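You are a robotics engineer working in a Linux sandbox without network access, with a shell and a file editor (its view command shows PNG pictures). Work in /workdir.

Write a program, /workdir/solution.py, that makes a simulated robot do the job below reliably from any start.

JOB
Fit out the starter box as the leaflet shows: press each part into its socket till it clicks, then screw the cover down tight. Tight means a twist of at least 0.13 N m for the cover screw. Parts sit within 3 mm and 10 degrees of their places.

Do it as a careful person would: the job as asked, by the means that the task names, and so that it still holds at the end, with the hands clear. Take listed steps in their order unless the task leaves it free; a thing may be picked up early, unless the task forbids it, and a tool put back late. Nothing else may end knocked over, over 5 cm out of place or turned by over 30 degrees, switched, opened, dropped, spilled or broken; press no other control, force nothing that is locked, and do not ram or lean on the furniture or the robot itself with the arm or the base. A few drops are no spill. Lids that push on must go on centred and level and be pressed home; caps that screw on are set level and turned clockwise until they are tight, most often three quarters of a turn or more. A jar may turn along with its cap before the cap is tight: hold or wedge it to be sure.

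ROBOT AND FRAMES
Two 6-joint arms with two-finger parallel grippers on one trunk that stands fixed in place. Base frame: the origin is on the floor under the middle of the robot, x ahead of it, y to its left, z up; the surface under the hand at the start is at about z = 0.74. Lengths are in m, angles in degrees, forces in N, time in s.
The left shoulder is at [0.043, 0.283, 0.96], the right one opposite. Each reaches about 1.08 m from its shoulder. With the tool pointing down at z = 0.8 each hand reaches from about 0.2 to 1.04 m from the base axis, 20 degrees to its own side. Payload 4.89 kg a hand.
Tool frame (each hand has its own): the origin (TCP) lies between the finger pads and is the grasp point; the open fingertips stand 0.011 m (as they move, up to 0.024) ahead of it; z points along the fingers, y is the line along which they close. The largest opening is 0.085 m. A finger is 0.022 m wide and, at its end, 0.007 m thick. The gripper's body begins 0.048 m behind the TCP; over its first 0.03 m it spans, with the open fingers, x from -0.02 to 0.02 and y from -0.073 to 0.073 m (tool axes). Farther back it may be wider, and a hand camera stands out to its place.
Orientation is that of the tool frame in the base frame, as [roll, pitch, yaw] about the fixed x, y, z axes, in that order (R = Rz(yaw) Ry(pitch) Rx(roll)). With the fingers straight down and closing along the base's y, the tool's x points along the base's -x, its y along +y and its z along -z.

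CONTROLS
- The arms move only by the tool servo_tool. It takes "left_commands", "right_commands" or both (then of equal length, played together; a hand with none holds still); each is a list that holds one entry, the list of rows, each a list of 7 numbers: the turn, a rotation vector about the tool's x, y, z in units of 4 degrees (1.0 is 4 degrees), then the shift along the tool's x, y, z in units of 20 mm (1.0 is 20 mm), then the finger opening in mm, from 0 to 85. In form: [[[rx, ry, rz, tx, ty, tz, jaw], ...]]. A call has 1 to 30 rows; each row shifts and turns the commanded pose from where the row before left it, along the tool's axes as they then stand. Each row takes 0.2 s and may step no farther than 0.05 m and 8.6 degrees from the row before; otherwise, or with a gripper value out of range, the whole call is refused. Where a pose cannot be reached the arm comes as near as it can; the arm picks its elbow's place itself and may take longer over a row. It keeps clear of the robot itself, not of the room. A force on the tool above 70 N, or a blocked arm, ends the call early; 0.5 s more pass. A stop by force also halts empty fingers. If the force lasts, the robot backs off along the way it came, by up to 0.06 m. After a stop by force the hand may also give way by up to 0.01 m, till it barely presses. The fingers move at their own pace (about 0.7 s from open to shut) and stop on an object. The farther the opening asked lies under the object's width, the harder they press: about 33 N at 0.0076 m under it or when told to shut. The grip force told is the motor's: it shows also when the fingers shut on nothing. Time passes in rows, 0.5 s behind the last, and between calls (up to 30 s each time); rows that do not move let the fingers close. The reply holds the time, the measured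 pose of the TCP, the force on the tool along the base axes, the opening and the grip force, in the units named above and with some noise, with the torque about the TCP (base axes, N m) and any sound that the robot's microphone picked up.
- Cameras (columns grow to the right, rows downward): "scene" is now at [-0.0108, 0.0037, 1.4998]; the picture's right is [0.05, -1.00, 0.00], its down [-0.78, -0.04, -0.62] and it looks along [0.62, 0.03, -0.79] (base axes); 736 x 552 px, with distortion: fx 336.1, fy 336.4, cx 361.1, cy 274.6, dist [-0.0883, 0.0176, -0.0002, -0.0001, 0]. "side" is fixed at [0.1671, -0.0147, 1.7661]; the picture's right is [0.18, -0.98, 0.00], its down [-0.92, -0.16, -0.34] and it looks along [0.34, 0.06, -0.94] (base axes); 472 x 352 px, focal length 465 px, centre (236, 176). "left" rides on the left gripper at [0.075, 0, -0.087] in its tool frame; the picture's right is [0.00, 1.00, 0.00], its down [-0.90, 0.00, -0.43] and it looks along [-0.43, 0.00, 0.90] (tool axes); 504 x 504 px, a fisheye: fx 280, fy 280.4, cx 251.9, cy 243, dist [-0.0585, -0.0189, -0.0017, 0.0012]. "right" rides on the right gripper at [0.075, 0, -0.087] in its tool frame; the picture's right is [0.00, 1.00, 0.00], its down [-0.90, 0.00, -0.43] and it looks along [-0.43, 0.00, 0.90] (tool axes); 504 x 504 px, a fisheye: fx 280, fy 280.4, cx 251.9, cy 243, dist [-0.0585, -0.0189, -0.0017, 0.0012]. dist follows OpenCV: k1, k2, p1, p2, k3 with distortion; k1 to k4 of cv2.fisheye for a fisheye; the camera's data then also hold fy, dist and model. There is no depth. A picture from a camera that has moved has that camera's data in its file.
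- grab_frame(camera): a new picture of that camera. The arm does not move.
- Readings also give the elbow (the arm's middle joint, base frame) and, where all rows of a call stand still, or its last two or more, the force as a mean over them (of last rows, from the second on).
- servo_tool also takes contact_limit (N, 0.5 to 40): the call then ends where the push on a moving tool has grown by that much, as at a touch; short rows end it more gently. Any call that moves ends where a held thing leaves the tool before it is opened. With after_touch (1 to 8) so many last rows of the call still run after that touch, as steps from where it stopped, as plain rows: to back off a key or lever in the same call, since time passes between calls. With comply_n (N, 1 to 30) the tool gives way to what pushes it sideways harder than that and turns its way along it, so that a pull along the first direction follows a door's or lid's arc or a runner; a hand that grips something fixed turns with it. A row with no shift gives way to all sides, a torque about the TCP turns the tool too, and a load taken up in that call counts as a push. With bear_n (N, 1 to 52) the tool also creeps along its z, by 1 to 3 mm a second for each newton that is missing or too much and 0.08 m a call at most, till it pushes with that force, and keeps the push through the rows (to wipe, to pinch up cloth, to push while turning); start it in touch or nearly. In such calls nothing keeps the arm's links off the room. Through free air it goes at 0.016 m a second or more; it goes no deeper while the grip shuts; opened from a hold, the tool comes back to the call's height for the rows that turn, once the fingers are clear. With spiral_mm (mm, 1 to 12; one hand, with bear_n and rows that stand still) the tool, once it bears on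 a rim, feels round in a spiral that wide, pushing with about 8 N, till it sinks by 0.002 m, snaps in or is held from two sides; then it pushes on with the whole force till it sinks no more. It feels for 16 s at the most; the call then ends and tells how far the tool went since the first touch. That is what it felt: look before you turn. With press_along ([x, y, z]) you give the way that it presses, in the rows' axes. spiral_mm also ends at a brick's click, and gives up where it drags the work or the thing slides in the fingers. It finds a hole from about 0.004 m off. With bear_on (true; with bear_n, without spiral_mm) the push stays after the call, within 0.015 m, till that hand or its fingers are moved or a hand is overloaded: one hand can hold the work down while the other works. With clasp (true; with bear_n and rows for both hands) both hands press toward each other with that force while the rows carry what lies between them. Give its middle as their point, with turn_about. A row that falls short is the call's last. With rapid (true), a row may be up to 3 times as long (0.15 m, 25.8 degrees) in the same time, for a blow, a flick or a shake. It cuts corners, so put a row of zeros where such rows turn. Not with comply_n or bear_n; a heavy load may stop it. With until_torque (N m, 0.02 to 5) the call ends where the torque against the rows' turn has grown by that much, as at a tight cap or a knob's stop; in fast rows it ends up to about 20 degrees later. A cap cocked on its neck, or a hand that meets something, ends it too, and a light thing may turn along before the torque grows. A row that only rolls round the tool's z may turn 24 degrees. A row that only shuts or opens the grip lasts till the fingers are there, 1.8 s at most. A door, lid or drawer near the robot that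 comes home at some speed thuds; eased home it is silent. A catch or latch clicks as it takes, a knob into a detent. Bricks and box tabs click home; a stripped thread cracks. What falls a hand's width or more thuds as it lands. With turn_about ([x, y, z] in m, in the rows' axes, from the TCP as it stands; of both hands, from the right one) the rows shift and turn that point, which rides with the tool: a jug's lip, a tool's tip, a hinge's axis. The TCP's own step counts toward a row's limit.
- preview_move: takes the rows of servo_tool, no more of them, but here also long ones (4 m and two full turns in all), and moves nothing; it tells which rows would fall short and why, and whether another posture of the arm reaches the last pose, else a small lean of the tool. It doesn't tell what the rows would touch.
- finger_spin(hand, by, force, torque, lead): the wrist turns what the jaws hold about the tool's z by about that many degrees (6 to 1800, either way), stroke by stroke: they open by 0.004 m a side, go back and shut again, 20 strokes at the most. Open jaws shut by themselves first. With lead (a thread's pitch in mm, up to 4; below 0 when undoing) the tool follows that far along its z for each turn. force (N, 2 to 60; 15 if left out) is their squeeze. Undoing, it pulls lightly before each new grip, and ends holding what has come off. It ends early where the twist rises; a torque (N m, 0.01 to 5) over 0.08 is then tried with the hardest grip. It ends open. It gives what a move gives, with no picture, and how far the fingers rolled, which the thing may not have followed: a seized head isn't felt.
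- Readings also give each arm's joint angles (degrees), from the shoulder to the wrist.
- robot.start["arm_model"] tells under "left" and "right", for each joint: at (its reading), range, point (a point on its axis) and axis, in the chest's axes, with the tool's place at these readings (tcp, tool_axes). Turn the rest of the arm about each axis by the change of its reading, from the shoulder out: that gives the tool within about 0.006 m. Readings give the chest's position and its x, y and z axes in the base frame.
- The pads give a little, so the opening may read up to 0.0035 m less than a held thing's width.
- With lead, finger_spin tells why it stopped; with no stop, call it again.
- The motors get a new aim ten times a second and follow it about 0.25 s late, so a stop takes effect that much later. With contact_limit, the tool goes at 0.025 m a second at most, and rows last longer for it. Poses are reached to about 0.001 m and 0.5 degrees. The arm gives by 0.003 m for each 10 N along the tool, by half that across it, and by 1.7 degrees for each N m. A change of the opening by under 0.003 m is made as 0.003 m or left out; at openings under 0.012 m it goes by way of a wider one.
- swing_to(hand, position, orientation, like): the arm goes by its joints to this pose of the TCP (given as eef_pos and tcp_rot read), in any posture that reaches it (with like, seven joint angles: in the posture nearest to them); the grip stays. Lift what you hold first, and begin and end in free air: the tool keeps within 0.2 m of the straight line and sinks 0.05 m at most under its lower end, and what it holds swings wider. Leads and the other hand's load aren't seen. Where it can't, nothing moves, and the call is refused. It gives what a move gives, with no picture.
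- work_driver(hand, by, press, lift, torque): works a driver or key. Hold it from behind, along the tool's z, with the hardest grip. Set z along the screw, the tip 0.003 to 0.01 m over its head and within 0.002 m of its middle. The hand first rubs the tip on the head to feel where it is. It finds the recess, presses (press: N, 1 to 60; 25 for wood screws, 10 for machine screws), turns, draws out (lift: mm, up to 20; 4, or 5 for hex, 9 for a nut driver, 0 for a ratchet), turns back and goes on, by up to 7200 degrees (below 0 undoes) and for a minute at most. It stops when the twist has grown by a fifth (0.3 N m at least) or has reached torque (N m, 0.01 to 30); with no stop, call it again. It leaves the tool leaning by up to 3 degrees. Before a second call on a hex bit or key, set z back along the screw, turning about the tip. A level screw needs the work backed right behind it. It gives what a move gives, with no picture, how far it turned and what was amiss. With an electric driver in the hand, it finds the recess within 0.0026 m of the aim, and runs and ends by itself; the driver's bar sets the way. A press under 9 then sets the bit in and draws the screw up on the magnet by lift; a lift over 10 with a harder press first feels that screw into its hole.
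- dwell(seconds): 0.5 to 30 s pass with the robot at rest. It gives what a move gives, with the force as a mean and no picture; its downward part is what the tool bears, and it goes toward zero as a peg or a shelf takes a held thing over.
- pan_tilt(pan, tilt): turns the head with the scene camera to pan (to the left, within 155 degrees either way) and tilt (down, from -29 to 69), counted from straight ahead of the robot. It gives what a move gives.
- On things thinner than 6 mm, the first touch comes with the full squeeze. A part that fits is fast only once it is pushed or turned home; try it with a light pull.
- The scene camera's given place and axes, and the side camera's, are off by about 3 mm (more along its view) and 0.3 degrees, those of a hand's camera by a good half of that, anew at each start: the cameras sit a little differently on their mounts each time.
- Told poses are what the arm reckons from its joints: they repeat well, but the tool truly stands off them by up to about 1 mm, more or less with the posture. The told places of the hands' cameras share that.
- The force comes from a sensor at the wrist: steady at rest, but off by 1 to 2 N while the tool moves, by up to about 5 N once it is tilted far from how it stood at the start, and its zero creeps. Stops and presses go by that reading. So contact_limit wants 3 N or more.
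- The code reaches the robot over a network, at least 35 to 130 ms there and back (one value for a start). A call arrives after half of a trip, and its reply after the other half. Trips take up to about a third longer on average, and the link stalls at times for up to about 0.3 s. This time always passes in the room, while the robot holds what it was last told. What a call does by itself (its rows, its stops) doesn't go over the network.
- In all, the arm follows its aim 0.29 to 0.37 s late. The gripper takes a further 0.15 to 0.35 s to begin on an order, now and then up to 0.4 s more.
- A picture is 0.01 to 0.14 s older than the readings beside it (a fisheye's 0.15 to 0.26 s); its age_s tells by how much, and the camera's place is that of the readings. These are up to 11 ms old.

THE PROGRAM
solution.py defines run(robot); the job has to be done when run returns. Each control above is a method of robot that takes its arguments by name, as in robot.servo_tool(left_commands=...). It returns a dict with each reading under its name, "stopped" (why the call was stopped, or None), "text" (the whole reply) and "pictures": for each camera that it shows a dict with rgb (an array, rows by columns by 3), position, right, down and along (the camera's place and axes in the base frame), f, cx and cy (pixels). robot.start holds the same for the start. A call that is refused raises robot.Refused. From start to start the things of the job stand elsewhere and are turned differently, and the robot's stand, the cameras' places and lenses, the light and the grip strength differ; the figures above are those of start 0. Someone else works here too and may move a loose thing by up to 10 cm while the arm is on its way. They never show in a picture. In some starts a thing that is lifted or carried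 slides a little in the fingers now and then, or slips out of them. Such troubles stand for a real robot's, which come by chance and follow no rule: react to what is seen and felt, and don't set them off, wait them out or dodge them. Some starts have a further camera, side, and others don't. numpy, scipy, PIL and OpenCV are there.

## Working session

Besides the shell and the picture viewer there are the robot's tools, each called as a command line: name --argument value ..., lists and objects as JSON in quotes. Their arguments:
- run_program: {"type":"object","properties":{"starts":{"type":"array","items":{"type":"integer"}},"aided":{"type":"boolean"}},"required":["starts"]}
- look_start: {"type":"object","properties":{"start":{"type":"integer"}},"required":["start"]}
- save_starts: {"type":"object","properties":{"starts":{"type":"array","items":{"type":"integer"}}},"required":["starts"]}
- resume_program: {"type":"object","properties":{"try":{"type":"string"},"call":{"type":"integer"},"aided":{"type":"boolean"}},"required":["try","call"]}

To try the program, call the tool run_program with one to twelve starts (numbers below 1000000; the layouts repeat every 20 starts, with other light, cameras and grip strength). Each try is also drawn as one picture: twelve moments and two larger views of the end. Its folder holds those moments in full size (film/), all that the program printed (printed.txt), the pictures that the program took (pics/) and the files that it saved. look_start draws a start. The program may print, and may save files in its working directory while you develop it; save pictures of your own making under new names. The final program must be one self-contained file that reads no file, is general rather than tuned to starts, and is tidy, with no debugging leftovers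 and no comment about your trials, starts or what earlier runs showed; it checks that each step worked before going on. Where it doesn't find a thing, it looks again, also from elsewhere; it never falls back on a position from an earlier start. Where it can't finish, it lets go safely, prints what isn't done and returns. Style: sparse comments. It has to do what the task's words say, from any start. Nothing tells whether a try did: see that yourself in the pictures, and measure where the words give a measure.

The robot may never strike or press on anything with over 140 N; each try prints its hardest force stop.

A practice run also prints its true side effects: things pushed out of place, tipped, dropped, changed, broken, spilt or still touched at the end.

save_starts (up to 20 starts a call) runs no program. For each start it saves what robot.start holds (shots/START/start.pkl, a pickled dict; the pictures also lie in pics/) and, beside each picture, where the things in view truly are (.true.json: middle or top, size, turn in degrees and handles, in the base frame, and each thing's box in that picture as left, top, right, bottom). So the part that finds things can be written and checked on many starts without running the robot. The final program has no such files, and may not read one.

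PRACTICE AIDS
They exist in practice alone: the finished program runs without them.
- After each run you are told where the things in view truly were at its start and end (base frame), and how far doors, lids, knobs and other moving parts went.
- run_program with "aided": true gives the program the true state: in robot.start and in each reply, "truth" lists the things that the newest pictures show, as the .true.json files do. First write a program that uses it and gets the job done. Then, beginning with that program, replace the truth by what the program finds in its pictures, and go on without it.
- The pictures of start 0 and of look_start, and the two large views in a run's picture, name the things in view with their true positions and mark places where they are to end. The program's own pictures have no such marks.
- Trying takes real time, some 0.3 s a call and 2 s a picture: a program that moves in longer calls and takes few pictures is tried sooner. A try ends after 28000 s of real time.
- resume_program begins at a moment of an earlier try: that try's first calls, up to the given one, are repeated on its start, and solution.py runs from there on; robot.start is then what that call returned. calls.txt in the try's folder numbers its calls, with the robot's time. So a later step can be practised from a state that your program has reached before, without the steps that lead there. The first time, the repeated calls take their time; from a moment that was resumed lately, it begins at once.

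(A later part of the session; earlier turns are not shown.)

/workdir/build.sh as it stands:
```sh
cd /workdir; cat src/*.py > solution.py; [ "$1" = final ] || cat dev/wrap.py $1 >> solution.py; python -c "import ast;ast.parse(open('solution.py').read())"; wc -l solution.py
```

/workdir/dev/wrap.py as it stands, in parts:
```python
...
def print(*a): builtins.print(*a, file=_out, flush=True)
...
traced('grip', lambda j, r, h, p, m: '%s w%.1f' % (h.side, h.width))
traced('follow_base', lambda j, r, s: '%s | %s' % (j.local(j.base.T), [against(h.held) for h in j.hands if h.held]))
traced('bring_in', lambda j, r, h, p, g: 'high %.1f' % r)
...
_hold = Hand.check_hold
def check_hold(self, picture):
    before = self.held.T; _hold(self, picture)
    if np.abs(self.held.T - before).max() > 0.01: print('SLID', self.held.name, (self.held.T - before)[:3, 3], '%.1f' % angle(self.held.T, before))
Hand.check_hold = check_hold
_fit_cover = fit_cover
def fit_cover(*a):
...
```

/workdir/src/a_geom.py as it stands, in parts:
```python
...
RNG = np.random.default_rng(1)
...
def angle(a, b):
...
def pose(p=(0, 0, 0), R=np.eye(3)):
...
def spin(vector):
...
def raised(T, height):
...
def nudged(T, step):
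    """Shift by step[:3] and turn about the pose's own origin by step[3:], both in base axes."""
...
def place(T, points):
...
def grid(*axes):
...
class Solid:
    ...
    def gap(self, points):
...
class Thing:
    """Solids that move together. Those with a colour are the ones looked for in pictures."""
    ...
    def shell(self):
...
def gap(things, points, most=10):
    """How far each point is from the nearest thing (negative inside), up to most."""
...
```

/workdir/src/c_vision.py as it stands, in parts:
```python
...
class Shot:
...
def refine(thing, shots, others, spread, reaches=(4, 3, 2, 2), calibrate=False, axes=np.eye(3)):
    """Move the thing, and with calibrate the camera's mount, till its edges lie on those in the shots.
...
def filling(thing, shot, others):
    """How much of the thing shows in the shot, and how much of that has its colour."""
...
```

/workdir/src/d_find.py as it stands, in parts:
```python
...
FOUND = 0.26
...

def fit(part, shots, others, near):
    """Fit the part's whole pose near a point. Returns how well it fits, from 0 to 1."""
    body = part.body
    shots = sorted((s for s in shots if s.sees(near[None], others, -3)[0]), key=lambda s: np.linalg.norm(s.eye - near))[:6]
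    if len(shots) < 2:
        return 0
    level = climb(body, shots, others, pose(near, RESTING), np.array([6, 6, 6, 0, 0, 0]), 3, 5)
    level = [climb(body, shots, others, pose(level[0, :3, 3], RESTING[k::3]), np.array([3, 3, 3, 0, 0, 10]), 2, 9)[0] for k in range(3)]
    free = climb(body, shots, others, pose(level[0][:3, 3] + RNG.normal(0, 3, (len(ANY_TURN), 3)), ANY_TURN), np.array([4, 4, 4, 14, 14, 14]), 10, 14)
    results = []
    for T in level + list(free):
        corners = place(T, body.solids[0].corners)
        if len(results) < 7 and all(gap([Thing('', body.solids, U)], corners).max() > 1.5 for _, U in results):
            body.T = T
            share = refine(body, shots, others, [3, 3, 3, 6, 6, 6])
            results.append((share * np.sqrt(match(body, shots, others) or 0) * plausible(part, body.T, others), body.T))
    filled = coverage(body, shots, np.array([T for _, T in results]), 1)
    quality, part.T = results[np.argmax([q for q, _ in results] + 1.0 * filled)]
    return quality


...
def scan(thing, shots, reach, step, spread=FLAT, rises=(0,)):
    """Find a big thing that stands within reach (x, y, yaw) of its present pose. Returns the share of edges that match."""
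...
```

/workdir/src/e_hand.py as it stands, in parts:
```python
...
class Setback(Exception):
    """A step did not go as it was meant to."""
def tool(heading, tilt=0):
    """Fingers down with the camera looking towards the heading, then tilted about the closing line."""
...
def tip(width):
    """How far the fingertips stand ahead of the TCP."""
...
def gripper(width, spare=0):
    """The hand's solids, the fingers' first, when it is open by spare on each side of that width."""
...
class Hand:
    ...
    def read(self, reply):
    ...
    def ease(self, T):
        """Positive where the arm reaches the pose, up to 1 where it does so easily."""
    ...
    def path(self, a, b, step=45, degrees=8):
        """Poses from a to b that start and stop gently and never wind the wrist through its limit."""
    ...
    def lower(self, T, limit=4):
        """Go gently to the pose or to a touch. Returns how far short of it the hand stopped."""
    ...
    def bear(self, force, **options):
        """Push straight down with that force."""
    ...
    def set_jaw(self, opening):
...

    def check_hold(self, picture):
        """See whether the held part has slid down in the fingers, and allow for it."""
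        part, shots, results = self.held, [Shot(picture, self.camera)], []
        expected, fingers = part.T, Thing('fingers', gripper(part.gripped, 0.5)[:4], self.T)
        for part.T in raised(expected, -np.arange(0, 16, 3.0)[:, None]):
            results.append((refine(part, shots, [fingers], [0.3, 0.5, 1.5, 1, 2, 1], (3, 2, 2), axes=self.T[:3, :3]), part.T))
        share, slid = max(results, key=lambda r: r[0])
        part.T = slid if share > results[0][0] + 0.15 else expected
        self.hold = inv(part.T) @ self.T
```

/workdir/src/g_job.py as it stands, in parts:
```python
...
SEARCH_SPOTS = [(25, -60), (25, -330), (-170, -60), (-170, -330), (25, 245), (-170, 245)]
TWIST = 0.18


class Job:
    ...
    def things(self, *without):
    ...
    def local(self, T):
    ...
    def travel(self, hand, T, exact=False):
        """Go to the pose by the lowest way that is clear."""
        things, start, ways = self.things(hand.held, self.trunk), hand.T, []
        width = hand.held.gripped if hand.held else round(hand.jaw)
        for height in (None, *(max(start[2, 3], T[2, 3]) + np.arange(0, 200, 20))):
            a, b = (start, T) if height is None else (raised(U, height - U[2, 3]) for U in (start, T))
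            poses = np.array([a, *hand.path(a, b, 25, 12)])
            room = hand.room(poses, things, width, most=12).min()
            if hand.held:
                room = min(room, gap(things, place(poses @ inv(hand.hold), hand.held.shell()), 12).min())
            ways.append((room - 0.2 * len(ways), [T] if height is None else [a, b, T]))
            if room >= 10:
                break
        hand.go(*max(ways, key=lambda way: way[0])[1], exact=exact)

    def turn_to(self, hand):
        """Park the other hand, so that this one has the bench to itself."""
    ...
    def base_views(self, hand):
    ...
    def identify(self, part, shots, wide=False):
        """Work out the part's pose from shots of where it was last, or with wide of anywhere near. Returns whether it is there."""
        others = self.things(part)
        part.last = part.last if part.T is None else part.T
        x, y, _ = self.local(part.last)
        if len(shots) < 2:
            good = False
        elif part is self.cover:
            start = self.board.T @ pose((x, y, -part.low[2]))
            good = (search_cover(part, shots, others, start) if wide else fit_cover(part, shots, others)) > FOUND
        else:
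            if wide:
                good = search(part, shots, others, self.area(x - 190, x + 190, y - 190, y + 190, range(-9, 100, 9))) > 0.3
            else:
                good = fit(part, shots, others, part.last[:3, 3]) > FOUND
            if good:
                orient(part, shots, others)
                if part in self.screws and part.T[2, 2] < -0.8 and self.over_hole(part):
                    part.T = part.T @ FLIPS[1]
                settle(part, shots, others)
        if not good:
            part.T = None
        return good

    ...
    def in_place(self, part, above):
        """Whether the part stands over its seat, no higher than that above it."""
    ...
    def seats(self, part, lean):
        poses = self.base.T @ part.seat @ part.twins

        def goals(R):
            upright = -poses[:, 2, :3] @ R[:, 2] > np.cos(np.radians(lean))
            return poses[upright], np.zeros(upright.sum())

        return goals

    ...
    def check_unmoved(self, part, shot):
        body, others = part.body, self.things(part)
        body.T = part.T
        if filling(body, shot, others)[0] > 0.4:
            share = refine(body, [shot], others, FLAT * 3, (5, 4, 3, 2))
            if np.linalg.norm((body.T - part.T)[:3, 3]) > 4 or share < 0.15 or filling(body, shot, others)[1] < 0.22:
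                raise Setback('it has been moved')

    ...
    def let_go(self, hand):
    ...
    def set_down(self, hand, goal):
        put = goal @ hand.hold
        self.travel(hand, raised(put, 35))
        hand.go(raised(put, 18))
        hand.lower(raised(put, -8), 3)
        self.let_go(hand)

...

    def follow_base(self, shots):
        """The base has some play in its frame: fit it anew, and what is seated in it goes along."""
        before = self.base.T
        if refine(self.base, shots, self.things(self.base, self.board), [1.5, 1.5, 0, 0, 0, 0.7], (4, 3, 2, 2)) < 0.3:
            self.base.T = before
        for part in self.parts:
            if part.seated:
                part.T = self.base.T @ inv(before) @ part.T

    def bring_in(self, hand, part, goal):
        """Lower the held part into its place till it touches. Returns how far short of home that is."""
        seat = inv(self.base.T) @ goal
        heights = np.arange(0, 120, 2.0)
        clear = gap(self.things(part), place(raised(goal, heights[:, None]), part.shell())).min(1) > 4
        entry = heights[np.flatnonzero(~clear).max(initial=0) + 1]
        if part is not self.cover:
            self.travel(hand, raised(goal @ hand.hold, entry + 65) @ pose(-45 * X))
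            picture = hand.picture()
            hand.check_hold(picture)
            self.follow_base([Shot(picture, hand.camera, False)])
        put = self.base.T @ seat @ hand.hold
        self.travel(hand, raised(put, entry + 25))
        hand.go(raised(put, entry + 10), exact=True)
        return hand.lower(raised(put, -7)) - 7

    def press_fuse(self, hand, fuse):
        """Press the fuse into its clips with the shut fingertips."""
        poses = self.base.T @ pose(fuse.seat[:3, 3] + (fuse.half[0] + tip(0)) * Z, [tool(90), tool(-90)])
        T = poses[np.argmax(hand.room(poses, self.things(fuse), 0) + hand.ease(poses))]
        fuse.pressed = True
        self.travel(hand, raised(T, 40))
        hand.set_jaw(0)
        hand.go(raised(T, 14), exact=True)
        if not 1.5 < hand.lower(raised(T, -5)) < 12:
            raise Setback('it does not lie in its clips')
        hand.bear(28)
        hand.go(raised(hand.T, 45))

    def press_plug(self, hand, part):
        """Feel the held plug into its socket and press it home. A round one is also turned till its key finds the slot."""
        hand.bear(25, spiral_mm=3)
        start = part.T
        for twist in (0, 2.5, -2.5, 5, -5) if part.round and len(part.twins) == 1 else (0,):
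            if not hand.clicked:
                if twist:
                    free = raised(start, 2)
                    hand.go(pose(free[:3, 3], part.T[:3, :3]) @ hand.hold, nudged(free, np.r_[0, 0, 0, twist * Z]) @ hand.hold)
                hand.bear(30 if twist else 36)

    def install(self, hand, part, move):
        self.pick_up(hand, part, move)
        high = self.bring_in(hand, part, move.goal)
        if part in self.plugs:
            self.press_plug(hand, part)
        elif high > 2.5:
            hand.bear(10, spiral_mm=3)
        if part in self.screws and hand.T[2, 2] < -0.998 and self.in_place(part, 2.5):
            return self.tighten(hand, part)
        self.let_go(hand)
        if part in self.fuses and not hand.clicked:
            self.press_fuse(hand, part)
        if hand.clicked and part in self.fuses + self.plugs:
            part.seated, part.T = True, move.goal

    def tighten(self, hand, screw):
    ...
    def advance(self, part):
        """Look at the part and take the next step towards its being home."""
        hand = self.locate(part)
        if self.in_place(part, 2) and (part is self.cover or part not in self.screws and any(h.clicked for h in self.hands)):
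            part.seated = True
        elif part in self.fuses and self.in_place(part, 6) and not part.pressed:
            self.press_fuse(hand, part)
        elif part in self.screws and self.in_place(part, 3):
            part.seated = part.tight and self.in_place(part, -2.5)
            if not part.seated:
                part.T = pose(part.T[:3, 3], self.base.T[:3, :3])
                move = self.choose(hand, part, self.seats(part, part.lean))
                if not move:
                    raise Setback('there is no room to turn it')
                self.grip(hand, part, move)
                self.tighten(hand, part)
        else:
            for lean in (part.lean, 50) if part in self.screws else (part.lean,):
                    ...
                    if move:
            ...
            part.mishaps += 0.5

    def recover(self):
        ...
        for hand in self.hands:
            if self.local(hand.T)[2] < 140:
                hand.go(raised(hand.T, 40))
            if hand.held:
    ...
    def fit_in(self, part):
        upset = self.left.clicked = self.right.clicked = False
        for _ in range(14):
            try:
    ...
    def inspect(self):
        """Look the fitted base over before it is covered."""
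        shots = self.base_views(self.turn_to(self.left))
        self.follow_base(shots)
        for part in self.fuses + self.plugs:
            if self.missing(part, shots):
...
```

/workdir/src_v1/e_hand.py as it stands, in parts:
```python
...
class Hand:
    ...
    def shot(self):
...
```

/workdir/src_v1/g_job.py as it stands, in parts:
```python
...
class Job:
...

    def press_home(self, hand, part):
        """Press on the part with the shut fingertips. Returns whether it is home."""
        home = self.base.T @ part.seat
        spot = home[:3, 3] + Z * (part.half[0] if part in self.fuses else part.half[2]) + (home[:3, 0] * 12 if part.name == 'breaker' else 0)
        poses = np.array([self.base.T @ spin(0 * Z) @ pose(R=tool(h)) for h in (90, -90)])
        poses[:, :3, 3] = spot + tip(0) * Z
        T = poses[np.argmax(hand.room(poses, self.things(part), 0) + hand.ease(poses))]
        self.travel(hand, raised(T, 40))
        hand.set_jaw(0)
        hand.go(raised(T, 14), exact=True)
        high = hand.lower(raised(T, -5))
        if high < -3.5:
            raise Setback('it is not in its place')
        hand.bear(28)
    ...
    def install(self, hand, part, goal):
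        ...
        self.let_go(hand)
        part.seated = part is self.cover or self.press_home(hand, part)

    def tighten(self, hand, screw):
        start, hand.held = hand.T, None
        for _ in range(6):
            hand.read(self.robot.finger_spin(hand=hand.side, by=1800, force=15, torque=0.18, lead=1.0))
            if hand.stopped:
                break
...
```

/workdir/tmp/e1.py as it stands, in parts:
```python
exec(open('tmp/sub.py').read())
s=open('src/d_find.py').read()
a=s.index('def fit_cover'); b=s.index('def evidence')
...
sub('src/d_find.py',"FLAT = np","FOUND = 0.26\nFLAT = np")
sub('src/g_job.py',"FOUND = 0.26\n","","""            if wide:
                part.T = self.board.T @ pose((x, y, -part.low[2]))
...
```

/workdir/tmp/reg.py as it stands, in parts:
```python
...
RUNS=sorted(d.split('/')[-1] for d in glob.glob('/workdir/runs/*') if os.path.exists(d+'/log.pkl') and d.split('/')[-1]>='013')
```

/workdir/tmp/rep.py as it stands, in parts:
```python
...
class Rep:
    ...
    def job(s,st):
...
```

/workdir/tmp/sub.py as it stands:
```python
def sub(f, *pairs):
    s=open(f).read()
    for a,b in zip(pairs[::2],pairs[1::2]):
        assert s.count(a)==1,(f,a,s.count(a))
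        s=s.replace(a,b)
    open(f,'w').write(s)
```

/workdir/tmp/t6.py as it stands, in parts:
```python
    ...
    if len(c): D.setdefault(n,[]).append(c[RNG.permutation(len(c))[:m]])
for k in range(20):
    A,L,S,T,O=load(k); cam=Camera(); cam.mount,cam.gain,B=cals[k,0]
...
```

```bash
cd /workdir && sed -n 5,48p runs/014_start7/log.txt | cut -c1-190
```

```text
  t144 #24 identify fuse n4 True q0.45 ev0.00 [  24.9 -261.6   11. ] up[-0.  1.  0.] err[-0.2  1.  -0.4] tilt 90/0 (1s)
  t144 #24 choose w14 merit 8.3 tilt 0>15 up[ 0.3  1.  -0. ] hold[ 0. -3.  0.] room 2.8 2.2 (0s)
  t162 #25 grip right w13.7 (0s)
  t170 #26 follow_base [0.2 0.1 0. ] | ['[-43.  102.9 105.8] up[0.3 1.  0. ] err[-0.3 -0.6 -0.5] tilt 90/17'] (0s)
      t180 r [-39.2  57.7  49.3] F[-0.2 -0.2 -0.1] w13.7 | stopped in row 11 (right hand): TOUCH; the commanded pose no | 
  t180 #26 bring_in high 6.3 (0s)
      t213 r [-44.1  58.7  53.4] F[ 0.1 -0.3  0.7] w0.0 | stopped in row 8 (right hand): TOUCH; the commanded pose now | 
      t214 r [-44.   58.8  52.8] F[-6.1 -5.9 28. ] w0.0 |  | snap
  t217 #26 install SEATED (0s)
  t252 #30 identify fuse n4 True q0.44 ev0.00 [  25.  -315.8   11.2] up[-0.1  1.   0. ] err[-0.1  0.7 -0.1] tilt 90/0 (1s)
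  t252 #30 choose w14 merit 8.7 tilt 0>4 up[ 0.  1. -0.] hold[ 0.1 -1.5  0. ] room 3.0 2.6 (0s)
  t267 #31 grip right w13.3 (0s)
  t275 #32 follow_base [0.2 0.1 0. ] | ['[-16.4 103.  105.4] up[0. 1. 0.] err[0.2 0.5 0. ] tilt 90/9'] (0s)
      t276 r [-13.6  58.4  88.9] F[ 0.5  0.2 -0.3] w0.0 | stopped in row 6 (right hand): the held thing left the tool; | 
fuse: it slipped out of the fingers
  t301 #36 identify fuse n4 True q0.37 ev0.00 [-15.3  57.6  22.3] up[-0.1  1.  -0. ] err[ 0.4  0.1 -1. ] tilt 90/7 (9s)
  t327 #40 identify fuse n4 True q0.39 ev0.00 [-15.3  57.5  22.9] up[ 1. -0. -0.] err[ 0.4 -0.  -0.4] tilt 90/7 (1s)
  t327 #40 choose w14 merit 8.0 tilt 0>2 up[1. 0. 0.] hold[0. 0. 0.] room 1.8 2.9 (0s)
      t350 r [-14.   58.2  53.5] F[-0.1 -0.6 10. ] w0.0 |  | snap
fuse: the grip missed
  t374 #45 identify fuse n4 True q0.37 ev0.00 [-14.4  57.7  23.2] up[-0.  1.  0.] err[ 0.3  0.2 -0.1] tilt 90/3 (1s)
  t374 #45 choose w14 merit 8.4 tilt 0>2 up[ 0.  1. -0.] hold[0. 0. 0.] room 2.7 2.9 (0s)
fuse: the grip missed
  t422 #50 identify fuse n4 True q0.42 ev0.00 [-14.5  57.9  23.2] up[-0.1  1.  -0. ] err[ 0.2  0.5 -0.2] tilt 90/3 (1s)
  t422 #50 choose w14 merit 9.3 tilt 0>3 up[0. 1. 0.] hold[0. 0. 0.] room 2.6 1.4 (0s)
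fuse: the grip missed
  t459 #55 identify fuse n4 True q0.41 ev0.00 [-14.5  58.   23.1] up[0. 1. 0.] err[ 0.2  0.5 -0.2] tilt 90/3 (1s)
  t459 #55 choose w14 merit 11.6 tilt 8>8 up[0. 1. 0.] hold[-0.1 -1.5  0.2] room 1.0 1.4 (0s)
  t484 #56 grip right w13.7 (0s)
      t488 r [-13.2  17.2 132. ] F[-0.1  0.5 -0.5] w14.0 |  | pop
  t488 #57 follow_base [ 1.5 -0.   0. ] | ['[-14.3  14.1 109.8] up[0. 1. 0.] err[0.4 0.6 2.5] tilt 90/16'] (0s)
      t497 r [-13.5  62.2  57.1] F[ 0.  -0.1  0. ] w13.7 | stopped in row 9 (right hand): TOUCH; the commanded pose now | 
  t497 #57 bring_in high 11.9 (0s)
      t507 r [-14.8  63.6  50.7] F[ 1.  -0.2  0.7] w13.7 | stopped in row 6 (right hand): it sank and bears again, or i | 
      t528 r [-14.7  57.6  59. ] F[0.1 0.2 0.9] w0.0 | stopped in row 6 (right hand): TOUCH; the commanded pose now | 
      t529 r [-13.8  57.7  58. ] F[-5.5 -6.5 26.9] w0.0 |  | snap
  t532 #57 install SEATED (0s)
  t553 #61 identify green jumper n4 True q0.68 ev1.16 [-112.6 -369.1   -9.7] up[0. 1. 0.] err[-0.6  0.3  0. ] tilt 90/90 (1s)
  t553 #61 choose w20 merit 17.3 tilt 30>60 up[0. 0. 1.] hold[0.  2.6 1.5] room 4.4 4.0 (0s)
  t568 #62 grip right w20.0 (0s)
      t587 r [-174.7  -95.7    9.4] F[-1.7  0.9  3.1] w20.0 | stopped in row 10 (right hand): TOUCH; the commanded pose no | 
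  t610 #66 identify green jumper n4 True q0.67 ev1.45 [-174.6 -119.2   -4.6] up[-0. -0.  1.] err[0.2 0.2 0. ] tilt 0/0 (1s)
  t610 #66 choose w14 merit 11.5 tilt 0>0 up[0. 0. 1.] hold[0.  0.  1.5] room 6.0 4.5 (0s)
  t636 #67 grip right w14.0 (0s)
```

```bash
cd /workdir && cat > tmp/t38.py <<'E'
exec(open('/workdir/tmp/reg.py').read())
def go(run,r,j,idx):
    shots=[r.shot(i) for i in idx]; p=r.pics[idx[-1]]
    tb=[x for q in idx for x in r.pics[q]['truth'] if x['name']=='starter base'][-1]
    c=np.array(tb['centre'])*1000-36*Z; before=j.base.T; o=j.things(j.base,j.board); yaw=lambda T:np.degrees(np.arctan2(T[1,0],T[0,0]))
    sh=refine(j.base,shots,o,[1.5,1.5,0,0,0,0.7],(4,3,2,2)); s='%s %d before %s yaw %.1f/%s | %.2f %s %.1f'%(run,idx[-1],(before[:3,3]-c).round(1),yaw(before),tb['yaw'],sh,(j.base.T[:3,3]-c).round(1),yaw(j.base.T))
    t0=time.time(); res=[]
    for j.base.T in nudged(before, grid(range(-12,13,6), range(-12,13,6), [0],[0],[0],[0])):
        res.append((refine(j.base, shots, o, [4,4,2,1,1,2], (8,6,4,3,2,2)), j.base.T))
    b,T=max(res,key=lambda r:r[0]); s+=' || %.2f (%d) %s %.1f tilt %.1f/%s %.0fs'%(b,sum(x[0]>b-0.04 for x in res),(place(T,[36*Z])[0]-36*Z-c).round(1),yaw(T),np.degrees(np.arccos(T[2,2])),tb.get('tilt'),time.time()-t0)
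    print(s,flush=True)
for run in RUNS[int(sys.argv[1])::2]:
    r=Rep(run)
    for e in r.events:
        if e[0]=='inspect': go(run,r,r.job(e[2]),range(e[2]['n'],e[2]['n']+4))
        if run=='015_start15' and e[0]=='identify' and e[3]['n']>250 and e[3]['n']<268 or run=='015_start15' and e[0]=='identify' and 291<e[3]['n']<297: go(run,r,r.job(e[3]),range(e[3]['n']-4,e[3]['n']))
E
export OMP_NUM_THREADS=1; (timeout 570 python tmp/t38.py 0 > tmp/o1 2>&1 & timeout 570 python tmp/t38.py 1 > tmp/o2 2>&1; wait); cat tmp/o1 tmp/o2
```

```text
014_start4 136 before [-0.2 -0.6  0.1] yaw -0.1/-90.0 | 0.53 [ 0.2 -0.5  0.1] -0.1 || 0.56 (1) [ 0.3 -0.4 -0.4] -0.1 tilt 0.1/0 11s
014_start6 136 before [ 0.3 -1.   0.3] yaw 0.1/-90.0 | 0.48 [-0.6  0.   0.3] 0.2 || 0.55 (1) [-0.4  0.  -0.5] 0.2 tilt 0.1/0 11s
014_start8 131 before [ 0.1 -0.7  0.2] yaw 0.3/-90.0 | 0.49 [-0.   0.1  0.2] 0.1 || 0.54 (1) [ 0.1  0.1 -0.4] 0.1 tilt 0.1/0 10s
015_start11 179 before [ 0.1  0.1 -0.8] yaw -0.1/-90.0 | 0.50 [ 0.8 -0.5 -0.8] -0.2 || 0.52 (1) [ 0.9 -0.5 -0.4] -0.2 tilt 0.3/0 11s
015_start16 213 before [-0.   1.   0.7] yaw -0.2/-90.0 | 0.44 [0.2 1.2 0.7] -0.0 || 0.55 (1) [ 0.4  1.2 -0.3] -0.0 tilt 0.1/0 11s
014_start5 123 before [-0.6 -0.6  0.5] yaw -0.2/-90.0 | 0.39 [-0.6 -0.1  0.5] 0.1 || 0.55 (1) [-0.3 -0.1 -0.8] 0.1 tilt 0.1/0 11s
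014_start7 184 before [ 0.1  0.4 -0.3] yaw -0.1/-90.0 | 0.49 [ 0.7  0.5 -0.3] 0.3 || 0.51 (1) [0.7 0.5 0. ] 0.3 tilt 0.1/0 10s
014_start9 142 before [-0.6 -0.6 -0.6] yaw -0.2/-90.0 | 0.54 [ 0.3  0.3 -0.6] -0.0 || 0.55 (1) [ 0.3  0.3 -0.3] -0.0 tilt 0.0/0 10s
015_start12 162 before [-0.8 -0.3  0.2] yaw 0.1/-90.0 | 0.54 [0.  0.5 0.2] 0.2 || 0.54 (1) [ 0.1  0.5 -0. ] 0.2 tilt 0.1/0 10s
015_start15 250 before [-2.9  0.9 -4. ] yaw -0.0/-90.0 | 0.32 [-2.1  1.4 -4. ] 0.4 || 0.42 (2) [-1.   1.3 -1.6] 0.7 tilt 1.0/3 4s
015_start15 256 before [-0.9  0.9 -3. ] yaw -0.0/-90.0 | 0.40 [ 0.1  0.9 -3. ] 0.5 || 0.41 (4) [-0.7  1.1 -1.6] 0.8 tilt 0.8/3 3s
015_start15 262 before [ 0.1  0.9 -3. ] yaw -0.0/-90.0 | 0.30 [ 1.1  1.2 -3. ] -0.1 || 0.46 (1) [-0.6  0.9 -1.1] 0.5 tilt 3.4/3 5s
015_start15 294 before [-8.9 -0.1 -4. ] yaw -0.0/-90.0 | 0.20 [-10.   -0.7  -4. ] -0.0 || 0.32 (4) [-2.3  0.  -1.1] 0.2 tilt 1.5/3 10s
```

```bash
cd /workdir && python - <<'E'
s=open('tmp/t38.py').read()
a=s.index('    t0=time.time(); res=[]'); b=s.index('    b,T=max')
s=s[:a]+'''    t0=time.time(); res=[]
    j.base.T=nudged(before,np.r_[RNG.uniform(-9,9,2),-4,RNG.uniform(-3,3,3)]) if 'start15' not in run else before
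    scan(j.base,shots,(14,14,3),7,np.ones(6))
    res.append((refine(j.base, shots, o, [2,2,2,1,1,1], (4,3,2,2)), j.base.T))
'''+s[b:]
open('tmp/t38.py','w').write(s)
E
export OMP_NUM_THREADS=1; (timeout 570 python tmp/t38.py 0 > tmp/o1 2>&1 & timeout 570 python tmp/t38.py 1 > tmp/o2 2>&1; wait); cat tmp/o1 tmp/o2
```

```text
014_start4 136 before [-0.2 -0.6  0.1] yaw -0.1/-90.0 | 0.53 [ 0.2 -0.5  0.1] -0.1 || 0.56 (1) [ 0.3 -0.4 -0.4] -0.1 tilt 0.1/0 13s
014_start6 136 before [ 0.3 -1.   0.3] yaw 0.1/-90.0 | 0.48 [-0.6  0.   0.3] 0.2 || 0.40 (1) [-0.9 -0.2  1.3] 0.5 tilt 1.1/0 12s
014_start8 131 before [ 0.1 -0.7  0.2] yaw 0.3/-90.0 | 0.49 [-0.   0.1  0.2] 0.1 || 0.54 (1) [ 0.1  0.1 -0.4] 0.1 tilt 0.1/0 13s
015_start11 179 before [ 0.1  0.1 -0.8] yaw -0.1/-90.0 | 0.50 [ 0.8 -0.5 -0.8] -0.2 || 0.52 (1) [ 0.9 -0.5 -0.4] -0.2 tilt 0.3/0 13s
015_start16 213 before [-0.   1.   0.7] yaw -0.2/-90.0 | 0.44 [0.2 1.2 0.7] -0.0 || 0.55 (1) [ 0.4  1.2 -0.3] -0.0 tilt 0.1/0 14s
014_start5 123 before [-0.6 -0.6  0.5] yaw -0.2/-90.0 | 0.39 [-0.6 -0.1  0.5] 0.1 || 0.55 (1) [-0.3 -0.1 -0.8] 0.1 tilt 0.1/0 13s
014_start7 184 before [ 0.1  0.4 -0.3] yaw -0.1/-90.0 | 0.49 [ 0.7  0.5 -0.3] 0.3 || 0.51 (1) [0.7 0.5 0.1] 0.3 tilt 0.1/0 12s
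014_start9 142 before [-0.6 -0.6 -0.6] yaw -0.2/-90.0 | 0.54 [ 0.3  0.3 -0.6] -0.0 || 0.55 (1) [ 0.3  0.3 -0.3] -0.0 tilt 0.0/0 13s
015_start12 162 before [-0.8 -0.3  0.2] yaw 0.1/-90.0 | 0.54 [0.  0.5 0.2] 0.2 || 0.41 (1) [-0.3  0.2  1.3] 0.5 tilt 1.0/0 13s
015_start15 250 before [-2.9  0.9 -4. ] yaw -0.0/-90.0 | 0.32 [-2.1  1.4 -4. ] 0.4 || 0.27 (1) [ -5.   -9.2 -17.2] -1.9 tilt 6.5/3 12s
015_start15 256 before [-0.9  0.9 -3. ] yaw -0.0/-90.0 | 0.40 [ 0.1  0.9 -3. ] 0.5 || 0.29 (1) [-12.3  -7.6  -9.6] 0.4 tilt 3.5/3 11s
015_start15 262 before [ 0.1  0.9 -3. ] yaw -0.0/-90.0 | 0.30 [ 1.1  1.2 -3. ] -0.1 || 0.28 (1) [  2.   -2.9 -25.1] 2.2 tilt 4.3/3 12s
015_start15 294 before [-8.9 -0.1 -4. ] yaw -0.0/-90.0 | 0.20 [-10.   -0.7  -4. ] -0.0 || 0.56 (1) [-0.6  0.  -0.1] 0.1 tilt 3.4/3 13s
```

```bash
cd /workdir && cat runs/01[345]*/log.txt | grep -E "^[a-z]" | sed -E 's/^[a-z ]+: //; s/ ::.*//; s/[0-9]+/N/g' | cut -c1-70 | sort | uniq -c | sort -rn
python - <<'E'
import sys; sys.path.insert(0,'tmp')
from sub import sub
s=open('src/e_hand.py').read()
s=s[:s.index('    def check_hold')]+'''    def check_hold(self, picture):
        """See whether the held part has slid or swung in the fingers, and allow for a small slide."""
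        part, shot, results = self.held, Shot(picture, self.camera), []
        expected, fingers = part.T, [Thing('fingers', gripper(part.gripped, 0.5)[:4], self.T)]
        pads = self.T @ pose((tip(part.gripped) - 6) * Z)
        for slide, swing in grid(np.arange(0, 28, 3), [0, -10, 10, -20, 20, -30, 30]):
            part.T = pads @ spin(swing * Y) @ inv(pads) @ raised(expected, -slide)
            share = refine(part, [shot], fingers, [0.3, 0.5, 1.5, 1, 3, 1], (3, 2, 2), axes=self.T[:3, :3])
            results.append((share * np.sqrt(filling(part, shot, fingers)[1]), part.T))
        quality, shifted = max(results, key=lambda r: r[0])
        part.T = shifted if quality > results[0][0] + 0.25 else expected
        self.hold = inv(part.T) @ self.T
        if angle(part.T, expected) > 7 or (expected - part.T)[2, 3] > 12:
            raise Setback('it has shifted in the fingers')
'''
open('src/e_hand.py','w').write(s)
sub('src/d_find.py','''def fit(part, shots, others, near):
    """Fit the part's whole pose near a point. Returns how well it fits, from 0 to 1."""''','''def fit(part, shots, others, near, *guesses):
    """Fit the part's whole pose near a point, trying the guessed poses too. Returns how well it fits, from 0 to 1."""''',
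'for T in level + list(free):','for T in (*guesses, *level, *free):','len(results) < 7','len(results) < 8')
sub('src/g_job.py',
"part.last[:3, 3]) > FOUND","part.last[:3, 3], part.last) > FOUND",
'''                room = min(room, gap(things, place(poses @ inv(hand.hold), hand.held.shell()), 12).min())
''','''                load = place(poses @ inv(hand.hold), hand.held.shell())
                room = min(room, gap(things, load, 12).min(), gap(things, load - SLIDE * Z, 12).min())
''',
'"""Go to the pose by the lowest way that is clear."""','"""Go to the pose by the lowest way that is clear, even if what is held slides down."""',
'TWIST = 0.18\n','SLIDE = 20\nTWIST = 0.18\n',
'''        poses = self.base.T @ part.seat @ part.twins

        def goals(R):
            upright = -poses[:, 2, :3] @ R[:, 2] > np.cos(np.radians(lean))
            return poses[upright], np.zeros(upright.sum())
''','''        poses = part.seat @ part.twins

        def goals(R):
            upright = -poses[:, 2, :3] @ R[:, 2] > np.cos(np.radians(lean))
            return self.base.T @ poses[upright], np.zeros(upright.sum())
''',
'''            if np.linalg.norm((body.T - part.T)[:3, 3]) > 4 or share < 0.15 or filling(body, shot, others)[1] < 0.22:
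''','''            least = 0.15 if filling(body, shot, others)[1] > 0.22 else 0.4
            if np.linalg.norm((body.T - part.T)[:3, 3]) > 4 or share < least:
''',
'''        hand.go(raised(put, 18))
''','',
'''    def follow_base(self, shots):
        """The base has some play in its frame: fit it anew, and what is seated in it goes along."""
        before = self.base.T
        if refine(self.base, shots, self.things(self.base, self.board), [1.5, 1.5, 0, 0, 0, 0.7], (4, 3, 2, 2)) < 0.3:
            self.base.T = before
        for part in self.parts:
            if part.seated:
                part.T = self.base.T @ inv(before) @ part.T
''','''    def follow_base(self, shots, spread, guesses=()):
        """The base has some play in its frame: fit it anew, and what is seated in it goes along."""
        before, others = self.base.T, self.things(self.base, self.board)
        results = [(0.3, before)]
        for self.base.T in (before, *guesses):
            results.append((refine(self.base, shots, others, spread, (4, 3, 2, 2)), self.base.T))
        self.base.T = max(results, key=lambda r: r[0])[1]
        for part in self.parts:
            if part.seated:
                part.T = self.base.T @ inv(before) @ part.T

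    def review_base(self, hand):
        """Look the base over from all sides, as it may have ridden up on its frame. Returns the shots."""
        shots, probe = self.base_views(self.turn_to(hand)), Thing('base', self.base.solids, self.base.T)
        scan(probe, shots, (14, 14, 3), 7, np.ones(6))
        self.follow_base(shots, [2, 2, 2, 1, 1, 1], nudged(probe.T, RNG.normal(size=(16, 6)) * np.linspace(0, 1.2, 16)[:, None]))
        return shots
''',
'raised(goal @ hand.hold, entry + 65)','raised(goal @ hand.hold, entry + 78)',
'self.follow_base([Shot(picture, hand.camera, False)])','self.follow_base([Shot(picture, hand.camera, False)], [1.5, 1.5, 0, 0, 0, 0.7])',
'''    def press_fuse(self, hand, fuse):
        """Press the fuse into its clips with the shut fingertips."""
        poses = self.base.T @ pose(fuse.seat[:3, 3] + (fuse.half[0] + tip(0)) * Z, [tool(90), tool(-90)])
        T = poses[np.argmax(hand.room(poses, self.things(fuse), 0) + hand.ease(poses))]
        fuse.pressed = True
        self.travel(hand, raised(T, 40))
        hand.set_jaw(0)
        hand.go(raised(T, 14), exact=True)
        if not 1.5 < hand.lower(raised(T, -5)) < 12:
            raise Setback('it does not lie in its clips')
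        hand.bear(28)
''','''    def press_home(self, hand, part):
        """Press a part that is in its place home with the fingertips, which straddle the breaker's button."""
        opening, top = 13 * (part.name == 'breaker'), place(part.seat, part.solids[0].corners)[:, 2].max()
        poses = self.base.T @ pose((*part.seat[:2, 3], top + tip(opening)), [tool(90), tool(-90)])
        T = poses[np.argmax(hand.room(poses, self.things(part), opening) + hand.ease(poses))]
        part.pressed = True
        self.travel(hand, raised(T, 40))
        hand.set_jaw(opening)
        hand.go(raised(T, 16), exact=True)
        if not 1.5 < hand.lower(raised(T, -5)) < 14:
            raise Setback('it is not in its place')
        hand.bear(28 if part in self.fuses else 36)
''',
'''                    hand.go(pose(free[:3, 3], part.T[:3, :3]) @ hand.hold, nudged(free, np.r_[0, 0, 0, twist * Z]) @ hand.hold)
''','''                    lifted, turned = pose(free[:3, 3], part.T[:3, :3]), nudged(free, np.r_[0, 0, 0, twist * Z])
                    hand.run([T @ hand.hold for T in (lifted, lifted, pose(free[:3, 3], start[:3, :3]), turned, turned)])
''',
'''        if part in self.screws and hand.T[2, 2] < -0.998 and self.in_place(part, 2.5):''','''        if part in self.screws and hand.T[:3, 2] @ self.base.T[:3, 2] < -0.998 and self.in_place(part, 2.5):''',
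'''            self.press_fuse(hand, part)
        if hand.clicked and part in self.fuses + self.plugs:
            part.seated, part.T = True, move.goal
''','''            self.press_home(hand, part)
        if part in self.fuses + self.plugs:
            if hand.clicked:
                part.seated, part.T = True, move.goal
            else:
                self.review_base(hand)
''',
'''        elif part in self.fuses and self.in_place(part, 6) and not part.pressed:
            self.press_fuse(hand, part)''','''        elif part in self.fuses + self.plugs and self.in_place(part, 6) and not part.pressed:
            self.press_home(hand, part)''',
'''            if self.local(hand.T)[2] < 140:
''','''            if hand.held and (hand.clicked or self.in_place(hand.held, 3)):
                self.let_go(hand)
            elif self.local(hand.T)[2] < 140:
''',
'range(14)','range(20)',
'''        shots = self.base_views(self.turn_to(self.left))
        self.follow_base(shots)
''','''        shots = self.review_base(self.left)
''')
sub('dev/wrap.py',"lambda j, r, s: '%s | %s' % (j.local(j.base.T),","lambda j, r, *s: '%s tilt %.1f | %s' % (j.local(j.base.T), np.degrees(np.arccos(min(1, j.base.T[2, 2]))),",
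"before = self.held.T; _hold(self, picture)\n    if np.abs","before = self.held.T\n    try: _hold(self, picture)\n    finally:\n      if np.abs")
E
bash build.sh
```

```text
     25 it slipped out of the fingers
     25 it could not be made out
     16 it has been moved
      4 the grip missed
      3 the arm fell short
      1 stopped in row N (right hand): the held thing left the tool; the comma
1588 solution.py
```

```bash
cd /workdir && grep -c "made out" runs/01[345]*/log.txt | grep -v ":0"; grep -h "made out" runs/015*/log.txt | sort | uniq -c
```

```text
runs/013_start2/log.txt:8
runs/013_start3/log.txt:7
runs/014_start7/log.txt:9
runs/015_start15/log.txt:1
      1 breaker: it could not be made out
```

run_program --starts '[10,13,14,15,17]' --aided true

```text
start 10: the program ran to its end; ended at 2355 s after 852 calls; force stops 0; side effects: none; picture: runs/016_start10/film.png
truly, at the start (base frame, m): starter cover middle [0.57, 0.29, 0.798], turned 0.0 degrees; start capacitor middle [0.713, -0.305, 0.757], turned 6.0 degrees; air switch middle [0.648, -0.113, 0.771], turned -45.0 degrees; start relay middle [0.627, -0.353, 0.756], turned -74.0 degrees; surge module middle [0.577, -0.337, 0.749], turned 73.0 degrees; overload breaker middle [0.72, -0.236, 0.748], turned -7.0 degrees; red jumper middle [0.479, -0.163, 0.764], turned 82.0 degrees; yellow jumper middle [0.46, -0.224, 0.764], turned 63.0 degrees; green jumper middle [0.425, -0.121, 0.747], turned 5.0 degrees; cartridge fuse middle [0.57, -0.217, 0.768], turned 0.0 degrees; cartridge fuse middle [0.57, -0.271, 0.768], turned 0.0 degrees; cover screw middle [0.498, 0.192, 0.772], turned -90.0 degrees; cover screw middle [0.498, -0.11, 0.772], turned -90.0 degrees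; starter base middle [0.545, 0.045, 0.793], turned -90.0 degrees; starter kit board middle [0.57, 0.045, 0.755], turned -90.0 degrees; shop towel middle [0.646, -0.482, 0.756], its own corners [[0.672, -0.504, 0.741], [0.706, -0.415, 0.772], [0.666, -0.375, 0.741], [0.547, -0.589, 0.741]], 27% lying open
truly, at the end (base frame, m): starter cover middle [0.546, 0.045, 0.812], turned 90.0 degrees; start capacitor middle [0.575, 0.109, 0.795], turned 54.0 degrees; air switch middle [0.569, 0.056, 0.785], turned -90.0 degrees; start relay middle [0.573, 0.007, 0.787], turned -90.0 degrees; surge module middle [0.575, -0.029, 0.79], turned 89.0 degrees; overload breaker middle [0.512, -0.032, 0.788], turned -90.0 degrees; red jumper middle [0.511, 0.055, 0.781], turned 90.0 degrees; yellow jumper middle [0.511, 0.027, 0.781], turned 90.0 degrees; green jumper middle [0.511, -0.001, 0.781], turned 90.0 degrees; cartridge fuse middle [0.501, 0.103, 0.78], turned 90.0 degrees; cartridge fuse middle [0.53, 0.103, 0.78], turned -90.0 degrees; cover screw middle [0.545, 0.143, 0.834], turned 7.0 degrees; cover screw middle [0.545, -0.053, 0.834], turned -157.0 degrees; crumpled work shirt middle [0.629, 0.532, 0.786], its own corners (two of the hem, then the upper outer ends) [[0.586, 0.434, 0.742], [0.604, 0.465, 0.741], [0.668, 0.435, 0.771], [0.654, 0.436, 0.744]], the middle of its top edge [0.65, 0.59, 0.819], 13% lying open; shop towel middle [0.646, -0.482, 0.756], its own corners [[0.672, -0.504, 0.741], [0.706, -0.415, 0.772], [0.666, -0.375, 0.741], [0.547, -0.589, 0.741]], 27% lying open
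seated xxxxxxxxxxxxx

start 13: the program ran to its end; ended at 6763 s after 2277 calls; force stops 0; side effects: none; picture: runs/016_start13/film.png
truly, at the start (base frame, m): starter cover middle [0.67, 0.34, 0.798], turned 0.0 degrees; start capacitor middle [0.658, -0.111, 0.774], turned 8.0 degrees; air switch middle [0.807, -0.18, 0.762], turned -104.0 degrees; start relay middle [0.779, -0.306, 0.751], turned 108.0 degrees; surge module middle [0.748, 0.038, 0.766], turned -108.0 degrees; overload breaker middle [0.755, -0.015, 0.765], turned 170.0 degrees; red jumper middle [0.518, -0.058, 0.747], turned -78.0 degrees; yellow jumper middle [0.529, -0.15, 0.752], turned 178.0 degrees; green jumper middle [0.508, -0.16, 0.747], turned 7.0 degrees; cartridge fuse middle [0.67, -0.167, 0.768], turned 0.0 degrees; cartridge fuse middle [0.67, -0.221, 0.768], turned 0.0 degrees; cover screw middle [0.598, 0.242, 0.772], turned -90.0 degrees; cover screw middle [0.598, -0.06, 0.772], turned -90.0 degrees; starter base middle [0.645, 0.095, 0.793], turned -90.0 degrees; starter kit board middle [0.67, 0.095, 0.755], turned -90.0 degrees; shop towel middle [0.746, -0.433, 0.756], its own corners [[0.772, -0.454, 0.741], [0.806, -0.366, 0.772], [0.766, -0.325, 0.741], [0.647, -0.539, 0.741]], 27% lying open
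truly, at the end (base frame, m): starter cover middle [0.645, 0.095, 0.812], turned -90.0 degrees; start capacitor middle [0.675, 0.159, 0.795], turned -171.0 degrees; air switch middle [0.669, 0.105, 0.784], turned -90.0 degrees; start relay middle [0.673, 0.057, 0.787], turned -90.0 degrees; surge module middle [0.675, 0.021, 0.79], turned 90.0 degrees; overload breaker middle [0.611, 0.018, 0.789], turned -90.0 degrees; red jumper middle [0.611, 0.105, 0.781], turned 90.0 degrees; yellow jumper middle [0.611, 0.077, 0.781], turned -90.0 degrees; green jumper middle [0.611, 0.049, 0.781], turned -90.0 degrees; cartridge fuse middle [0.601, 0.153, 0.78], turned 90.0 degrees; cartridge fuse middle [0.63, 0.153, 0.78], turned -90.0 degrees; cover screw middle [0.645, 0.193, 0.834], turned -143.0 degrees; cover screw middle [0.645, -0.003, 0.834], turned 135.0 degrees
seated xxxxxxxxxxxxx

start 14: the program ran to its end; ended at 5688 s after 1981 calls; force stops 8, the hardest at 101 N; side effects: starter cover is still touched; starter screw0 is still touched; picture: runs/016_start14/film.png
truly, at the start (base frame, m): starter cover middle [0.62, 0.24, 0.798], turned 0.0 degrees; start capacitor middle [0.762, -0.251, 0.766], turned 4.0 degrees; air switch middle [0.609, -0.172, 0.771], turned 95.0 degrees; start relay middle [0.691, -0.382, 0.751], turned 2.0 degrees; surge module middle [0.764, -0.299, 0.756], turned 11.0 degrees; overload breaker middle [0.627, -0.381, 0.748], turned 110.0 degrees; red jumper middle [0.521, -0.345, 0.764], turned -113.0 degrees; yellow jumper middle [0.5, -0.307, 0.764], turned 179.0 degrees; green jumper middle [0.529, -0.21, 0.764], turned 169.0 degrees; cartridge fuse middle [0.62, -0.267, 0.768], turned 0.0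 degrees; cartridge fuse middle [0.62, -0.321, 0.768], turned 0.0 degrees; cover screw middle [0.548, 0.142, 0.772], turned -90.0 degrees; cover screw middle [0.548, -0.16, 0.772], turned -90.0 degrees; starter base middle [0.595, -0.005, 0.793], turned -90.0 degrees; starter kit board middle [0.62, -0.005, 0.755], turned -90.0 degrees; starter box leaflet middle [0.897, -0.001, 0.873], turned -89.0 degrees
truly, at the end (base frame, m): starter cover middle [0.556, 0.049, 0.82], turned 91.0 degrees; start capacitor middle [0.583, 0.114, 0.806], turned -103.0 degrees; air switch middle [0.579, 0.061, 0.793], turned -88.0 degrees; start relay middle [0.584, 0.013, 0.792], turned -88.0 degrees; surge module middle [0.586, -0.023, 0.793], turned -89.0 degrees; overload breaker middle [0.523, -0.028, 0.792], turned 92.0 degrees; red jumper middle [0.52, 0.06, 0.791], turned 92.0 degrees; yellow jumper middle [0.521, 0.032, 0.789], turned -89.0 degrees; green jumper middle [0.521, 0.004, 0.787], turned -89.0 degrees; cartridge fuse middle [0.509, 0.107, 0.793], turned -89.0 degrees; cartridge fuse middle [0.538, 0.108, 0.792], turned -89.0 degrees; cover screw middle [0.554, 0.145, 0.848], turned -28.0 degrees; cover screw middle [0.513, -0.183, 0.772], turned -88.0 degrees; starter base middle [0.555, 0.05, 0.801], turned -89.0 degrees; starter kit board middle [0.58, -0.026, 0.755], turned -89.0 degrees; starter box leaflet middle [0.897, -0.001, 0.873], turned -89.0 degrees
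seated xxxxxxxxxxx--

start 15: the program ran to its end; ended at 2299 s after 809 calls; force stops 0; side effects: none; picture: runs/016_start15/film.png
truly, at the start (base frame, m): starter cover middle [0.62, 0.24, 0.798], turned 0.0 degrees; start capacitor middle [0.688, -0.237, 0.774], turned -166.0 degrees; air switch middle [0.656, -0.392, 0.755], turned 89.0 degrees; start relay middle [0.682, -0.289, 0.768], turned -76.0 degrees; surge module middle [0.754, -0.347, 0.758], turned -3.0 degrees; overload breaker middle [0.702, -0.109, 0.765], turned 156.0 degrees; red jumper middle [0.457, -0.35, 0.747], turned -41.0 degrees; yellow jumper middle [0.486, -0.26, 0.747], turned 101.0 degrees; green jumper middle [0.56, -0.203, 0.764], turned -82.0 degrees; cartridge fuse middle [0.62, -0.267, 0.768], turned 0.0 degrees; cartridge fuse middle [0.62, -0.321, 0.768], turned 0.0 degrees; cover screw middle [0.548, 0.142, 0.772], turned -90.0 degrees; cover screw middle [0.548, -0.16, 0.772], turned -90.0 degrees; shop towel middle [0.696, -0.532, 0.756], its own corners [[0.722, -0.554, 0.741], [0.756, -0.465, 0.772], [0.716, -0.425, 0.741], [0.598, -0.639, 0.741]], 27% lying open; starter base middle [0.595, -0.005, 0.793], turned -90.0 degrees; starter kit board middle [0.62, -0.005, 0.755], turned -90.0 degrees
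truly, at the end (base frame, m): starter cover middle [0.595, -0.005, 0.812], turned 90.0 degrees; start capacitor middle [0.625, 0.059, 0.795], turned -37.0 degrees; air switch middle [0.618, 0.005, 0.785], turned -90.0 degrees; start relay middle [0.623, -0.043, 0.787], turned -90.0 degrees; surge module middle [0.625, -0.079, 0.79], turned -90.0 degrees; overload breaker middle [0.562, -0.082, 0.788], turned 90.0 degrees; red jumper middle [0.561, 0.005, 0.781], turned 90.0 degrees; yellow jumper middle [0.561, -0.023, 0.781], turned 90.0 degrees; green jumper middle [0.561, -0.051, 0.781], turned -90.0 degrees; cartridge fuse middle [0.551, 0.053, 0.78], turned -90.0 degrees; cartridge fuse middle [0.58, 0.053, 0.78], turned 90.0 degrees; cover screw middle [0.595, 0.093, 0.834], turned 16.0 degrees; cover screw middle [0.595, -0.103, 0.834], turned 111.0 degrees; crumpled work shirt middle [0.679, 0.482, 0.786], its own corners (two of the hem, then the upper outer ends) [[0.636, 0.384, 0.742], [0.654, 0.415, 0.741], [0.718, 0.385, 0.771], [0.704, 0.386, 0.744]], the middle of its top edge [0.7, 0.54, 0.819], 13% lying open
seated xxxxxxxxxxxxx

start 17: the program ran to its end; ended at 2472 s after 935 calls; force stops 0; side effects: none; picture: runs/016_start17/film.png
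truly, at the start (base frame, m): starter cover middle [0.62, 0.24, 0.798], turned 0.0 degrees; start capacitor middle [0.713, -0.024, 0.774], turned -113.0 degrees; air switch middle [0.606, -0.165, 0.771], turned -53.0 degrees; start relay middle [0.793, -0.31, 0.751], turned -150.0 degrees; surge module middle [0.668, -0.388, 0.749], turned 44.0 degrees; overload breaker middle [0.668, -0.148, 0.765], turned 170.0 degrees; red jumper middle [0.467, -0.341, 0.747], turned 121.0 degrees; yellow jumper middle [0.456, -0.116, 0.747], turned -169.0 degrees; green jumper middle [0.477, -0.225, 0.747], turned 32.0 degrees; cartridge fuse middle [0.62, -0.267, 0.768], turned 0.0 degrees; cartridge fuse middle [0.62, -0.321, 0.768], turned 0.0 degrees; cover screw middle [0.548, 0.142, 0.772], turned -90.0 degrees; cover screw middle [0.548, -0.16, 0.772], turned -90.0 degrees; starter base middle [0.595, -0.005, 0.793], turned -90.0 degrees; starter kit board middle [0.62, -0.005, 0.755], turned -90.0 degrees; shop towel middle [0.696, -0.532, 0.756], its own corners [[0.722, -0.554, 0.741], [0.756, -0.465, 0.772], [0.716, -0.425, 0.741], [0.598, -0.639, 0.741]], 27% lying open
truly, at the end (base frame, m): starter cover middle [0.594, -0.004, 0.812], turned 90.0 degrees; start capacitor middle [0.624, 0.06, 0.795], turned -147.0 degrees; air switch middle [0.618, 0.006, 0.783], turned -89.0 degrees; start relay middle [0.623, -0.042, 0.788], turned -89.0 degrees; surge module middle [0.625, -0.078, 0.79], turned -90.0 degrees; overload breaker middle [0.561, -0.081, 0.788], turned -91.0 degrees; red jumper middle [0.561, 0.006, 0.781], turned 90.0 degrees; yellow jumper middle [0.561, -0.022, 0.781], turned -89.0 degrees; green jumper middle [0.561, -0.05, 0.781], turned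 -90.0 degrees; cartridge fuse middle [0.55, 0.054, 0.78], turned 90.0 degrees; cartridge fuse middle [0.579, 0.054, 0.78], turned 90.0 degrees; cover screw middle [0.594, 0.094, 0.834], turned 131.0 degrees; cover screw middle [0.578, -0.143, 0.77], turned 36.0 degrees; crumpled work shirt middle [0.679, 0.482, 0.786], its own corners (two of the hem, then the upper outer ends) [[0.636, 0.384, 0.742], [0.654, 0.415, 0.741], [0.718, 0.385, 0.771], [0.704, 0.386, 0.744]], the middle of its top edge [0.7, 0.54, 0.819], 13% lying open
seated xxxxxxxxxxxx-
```

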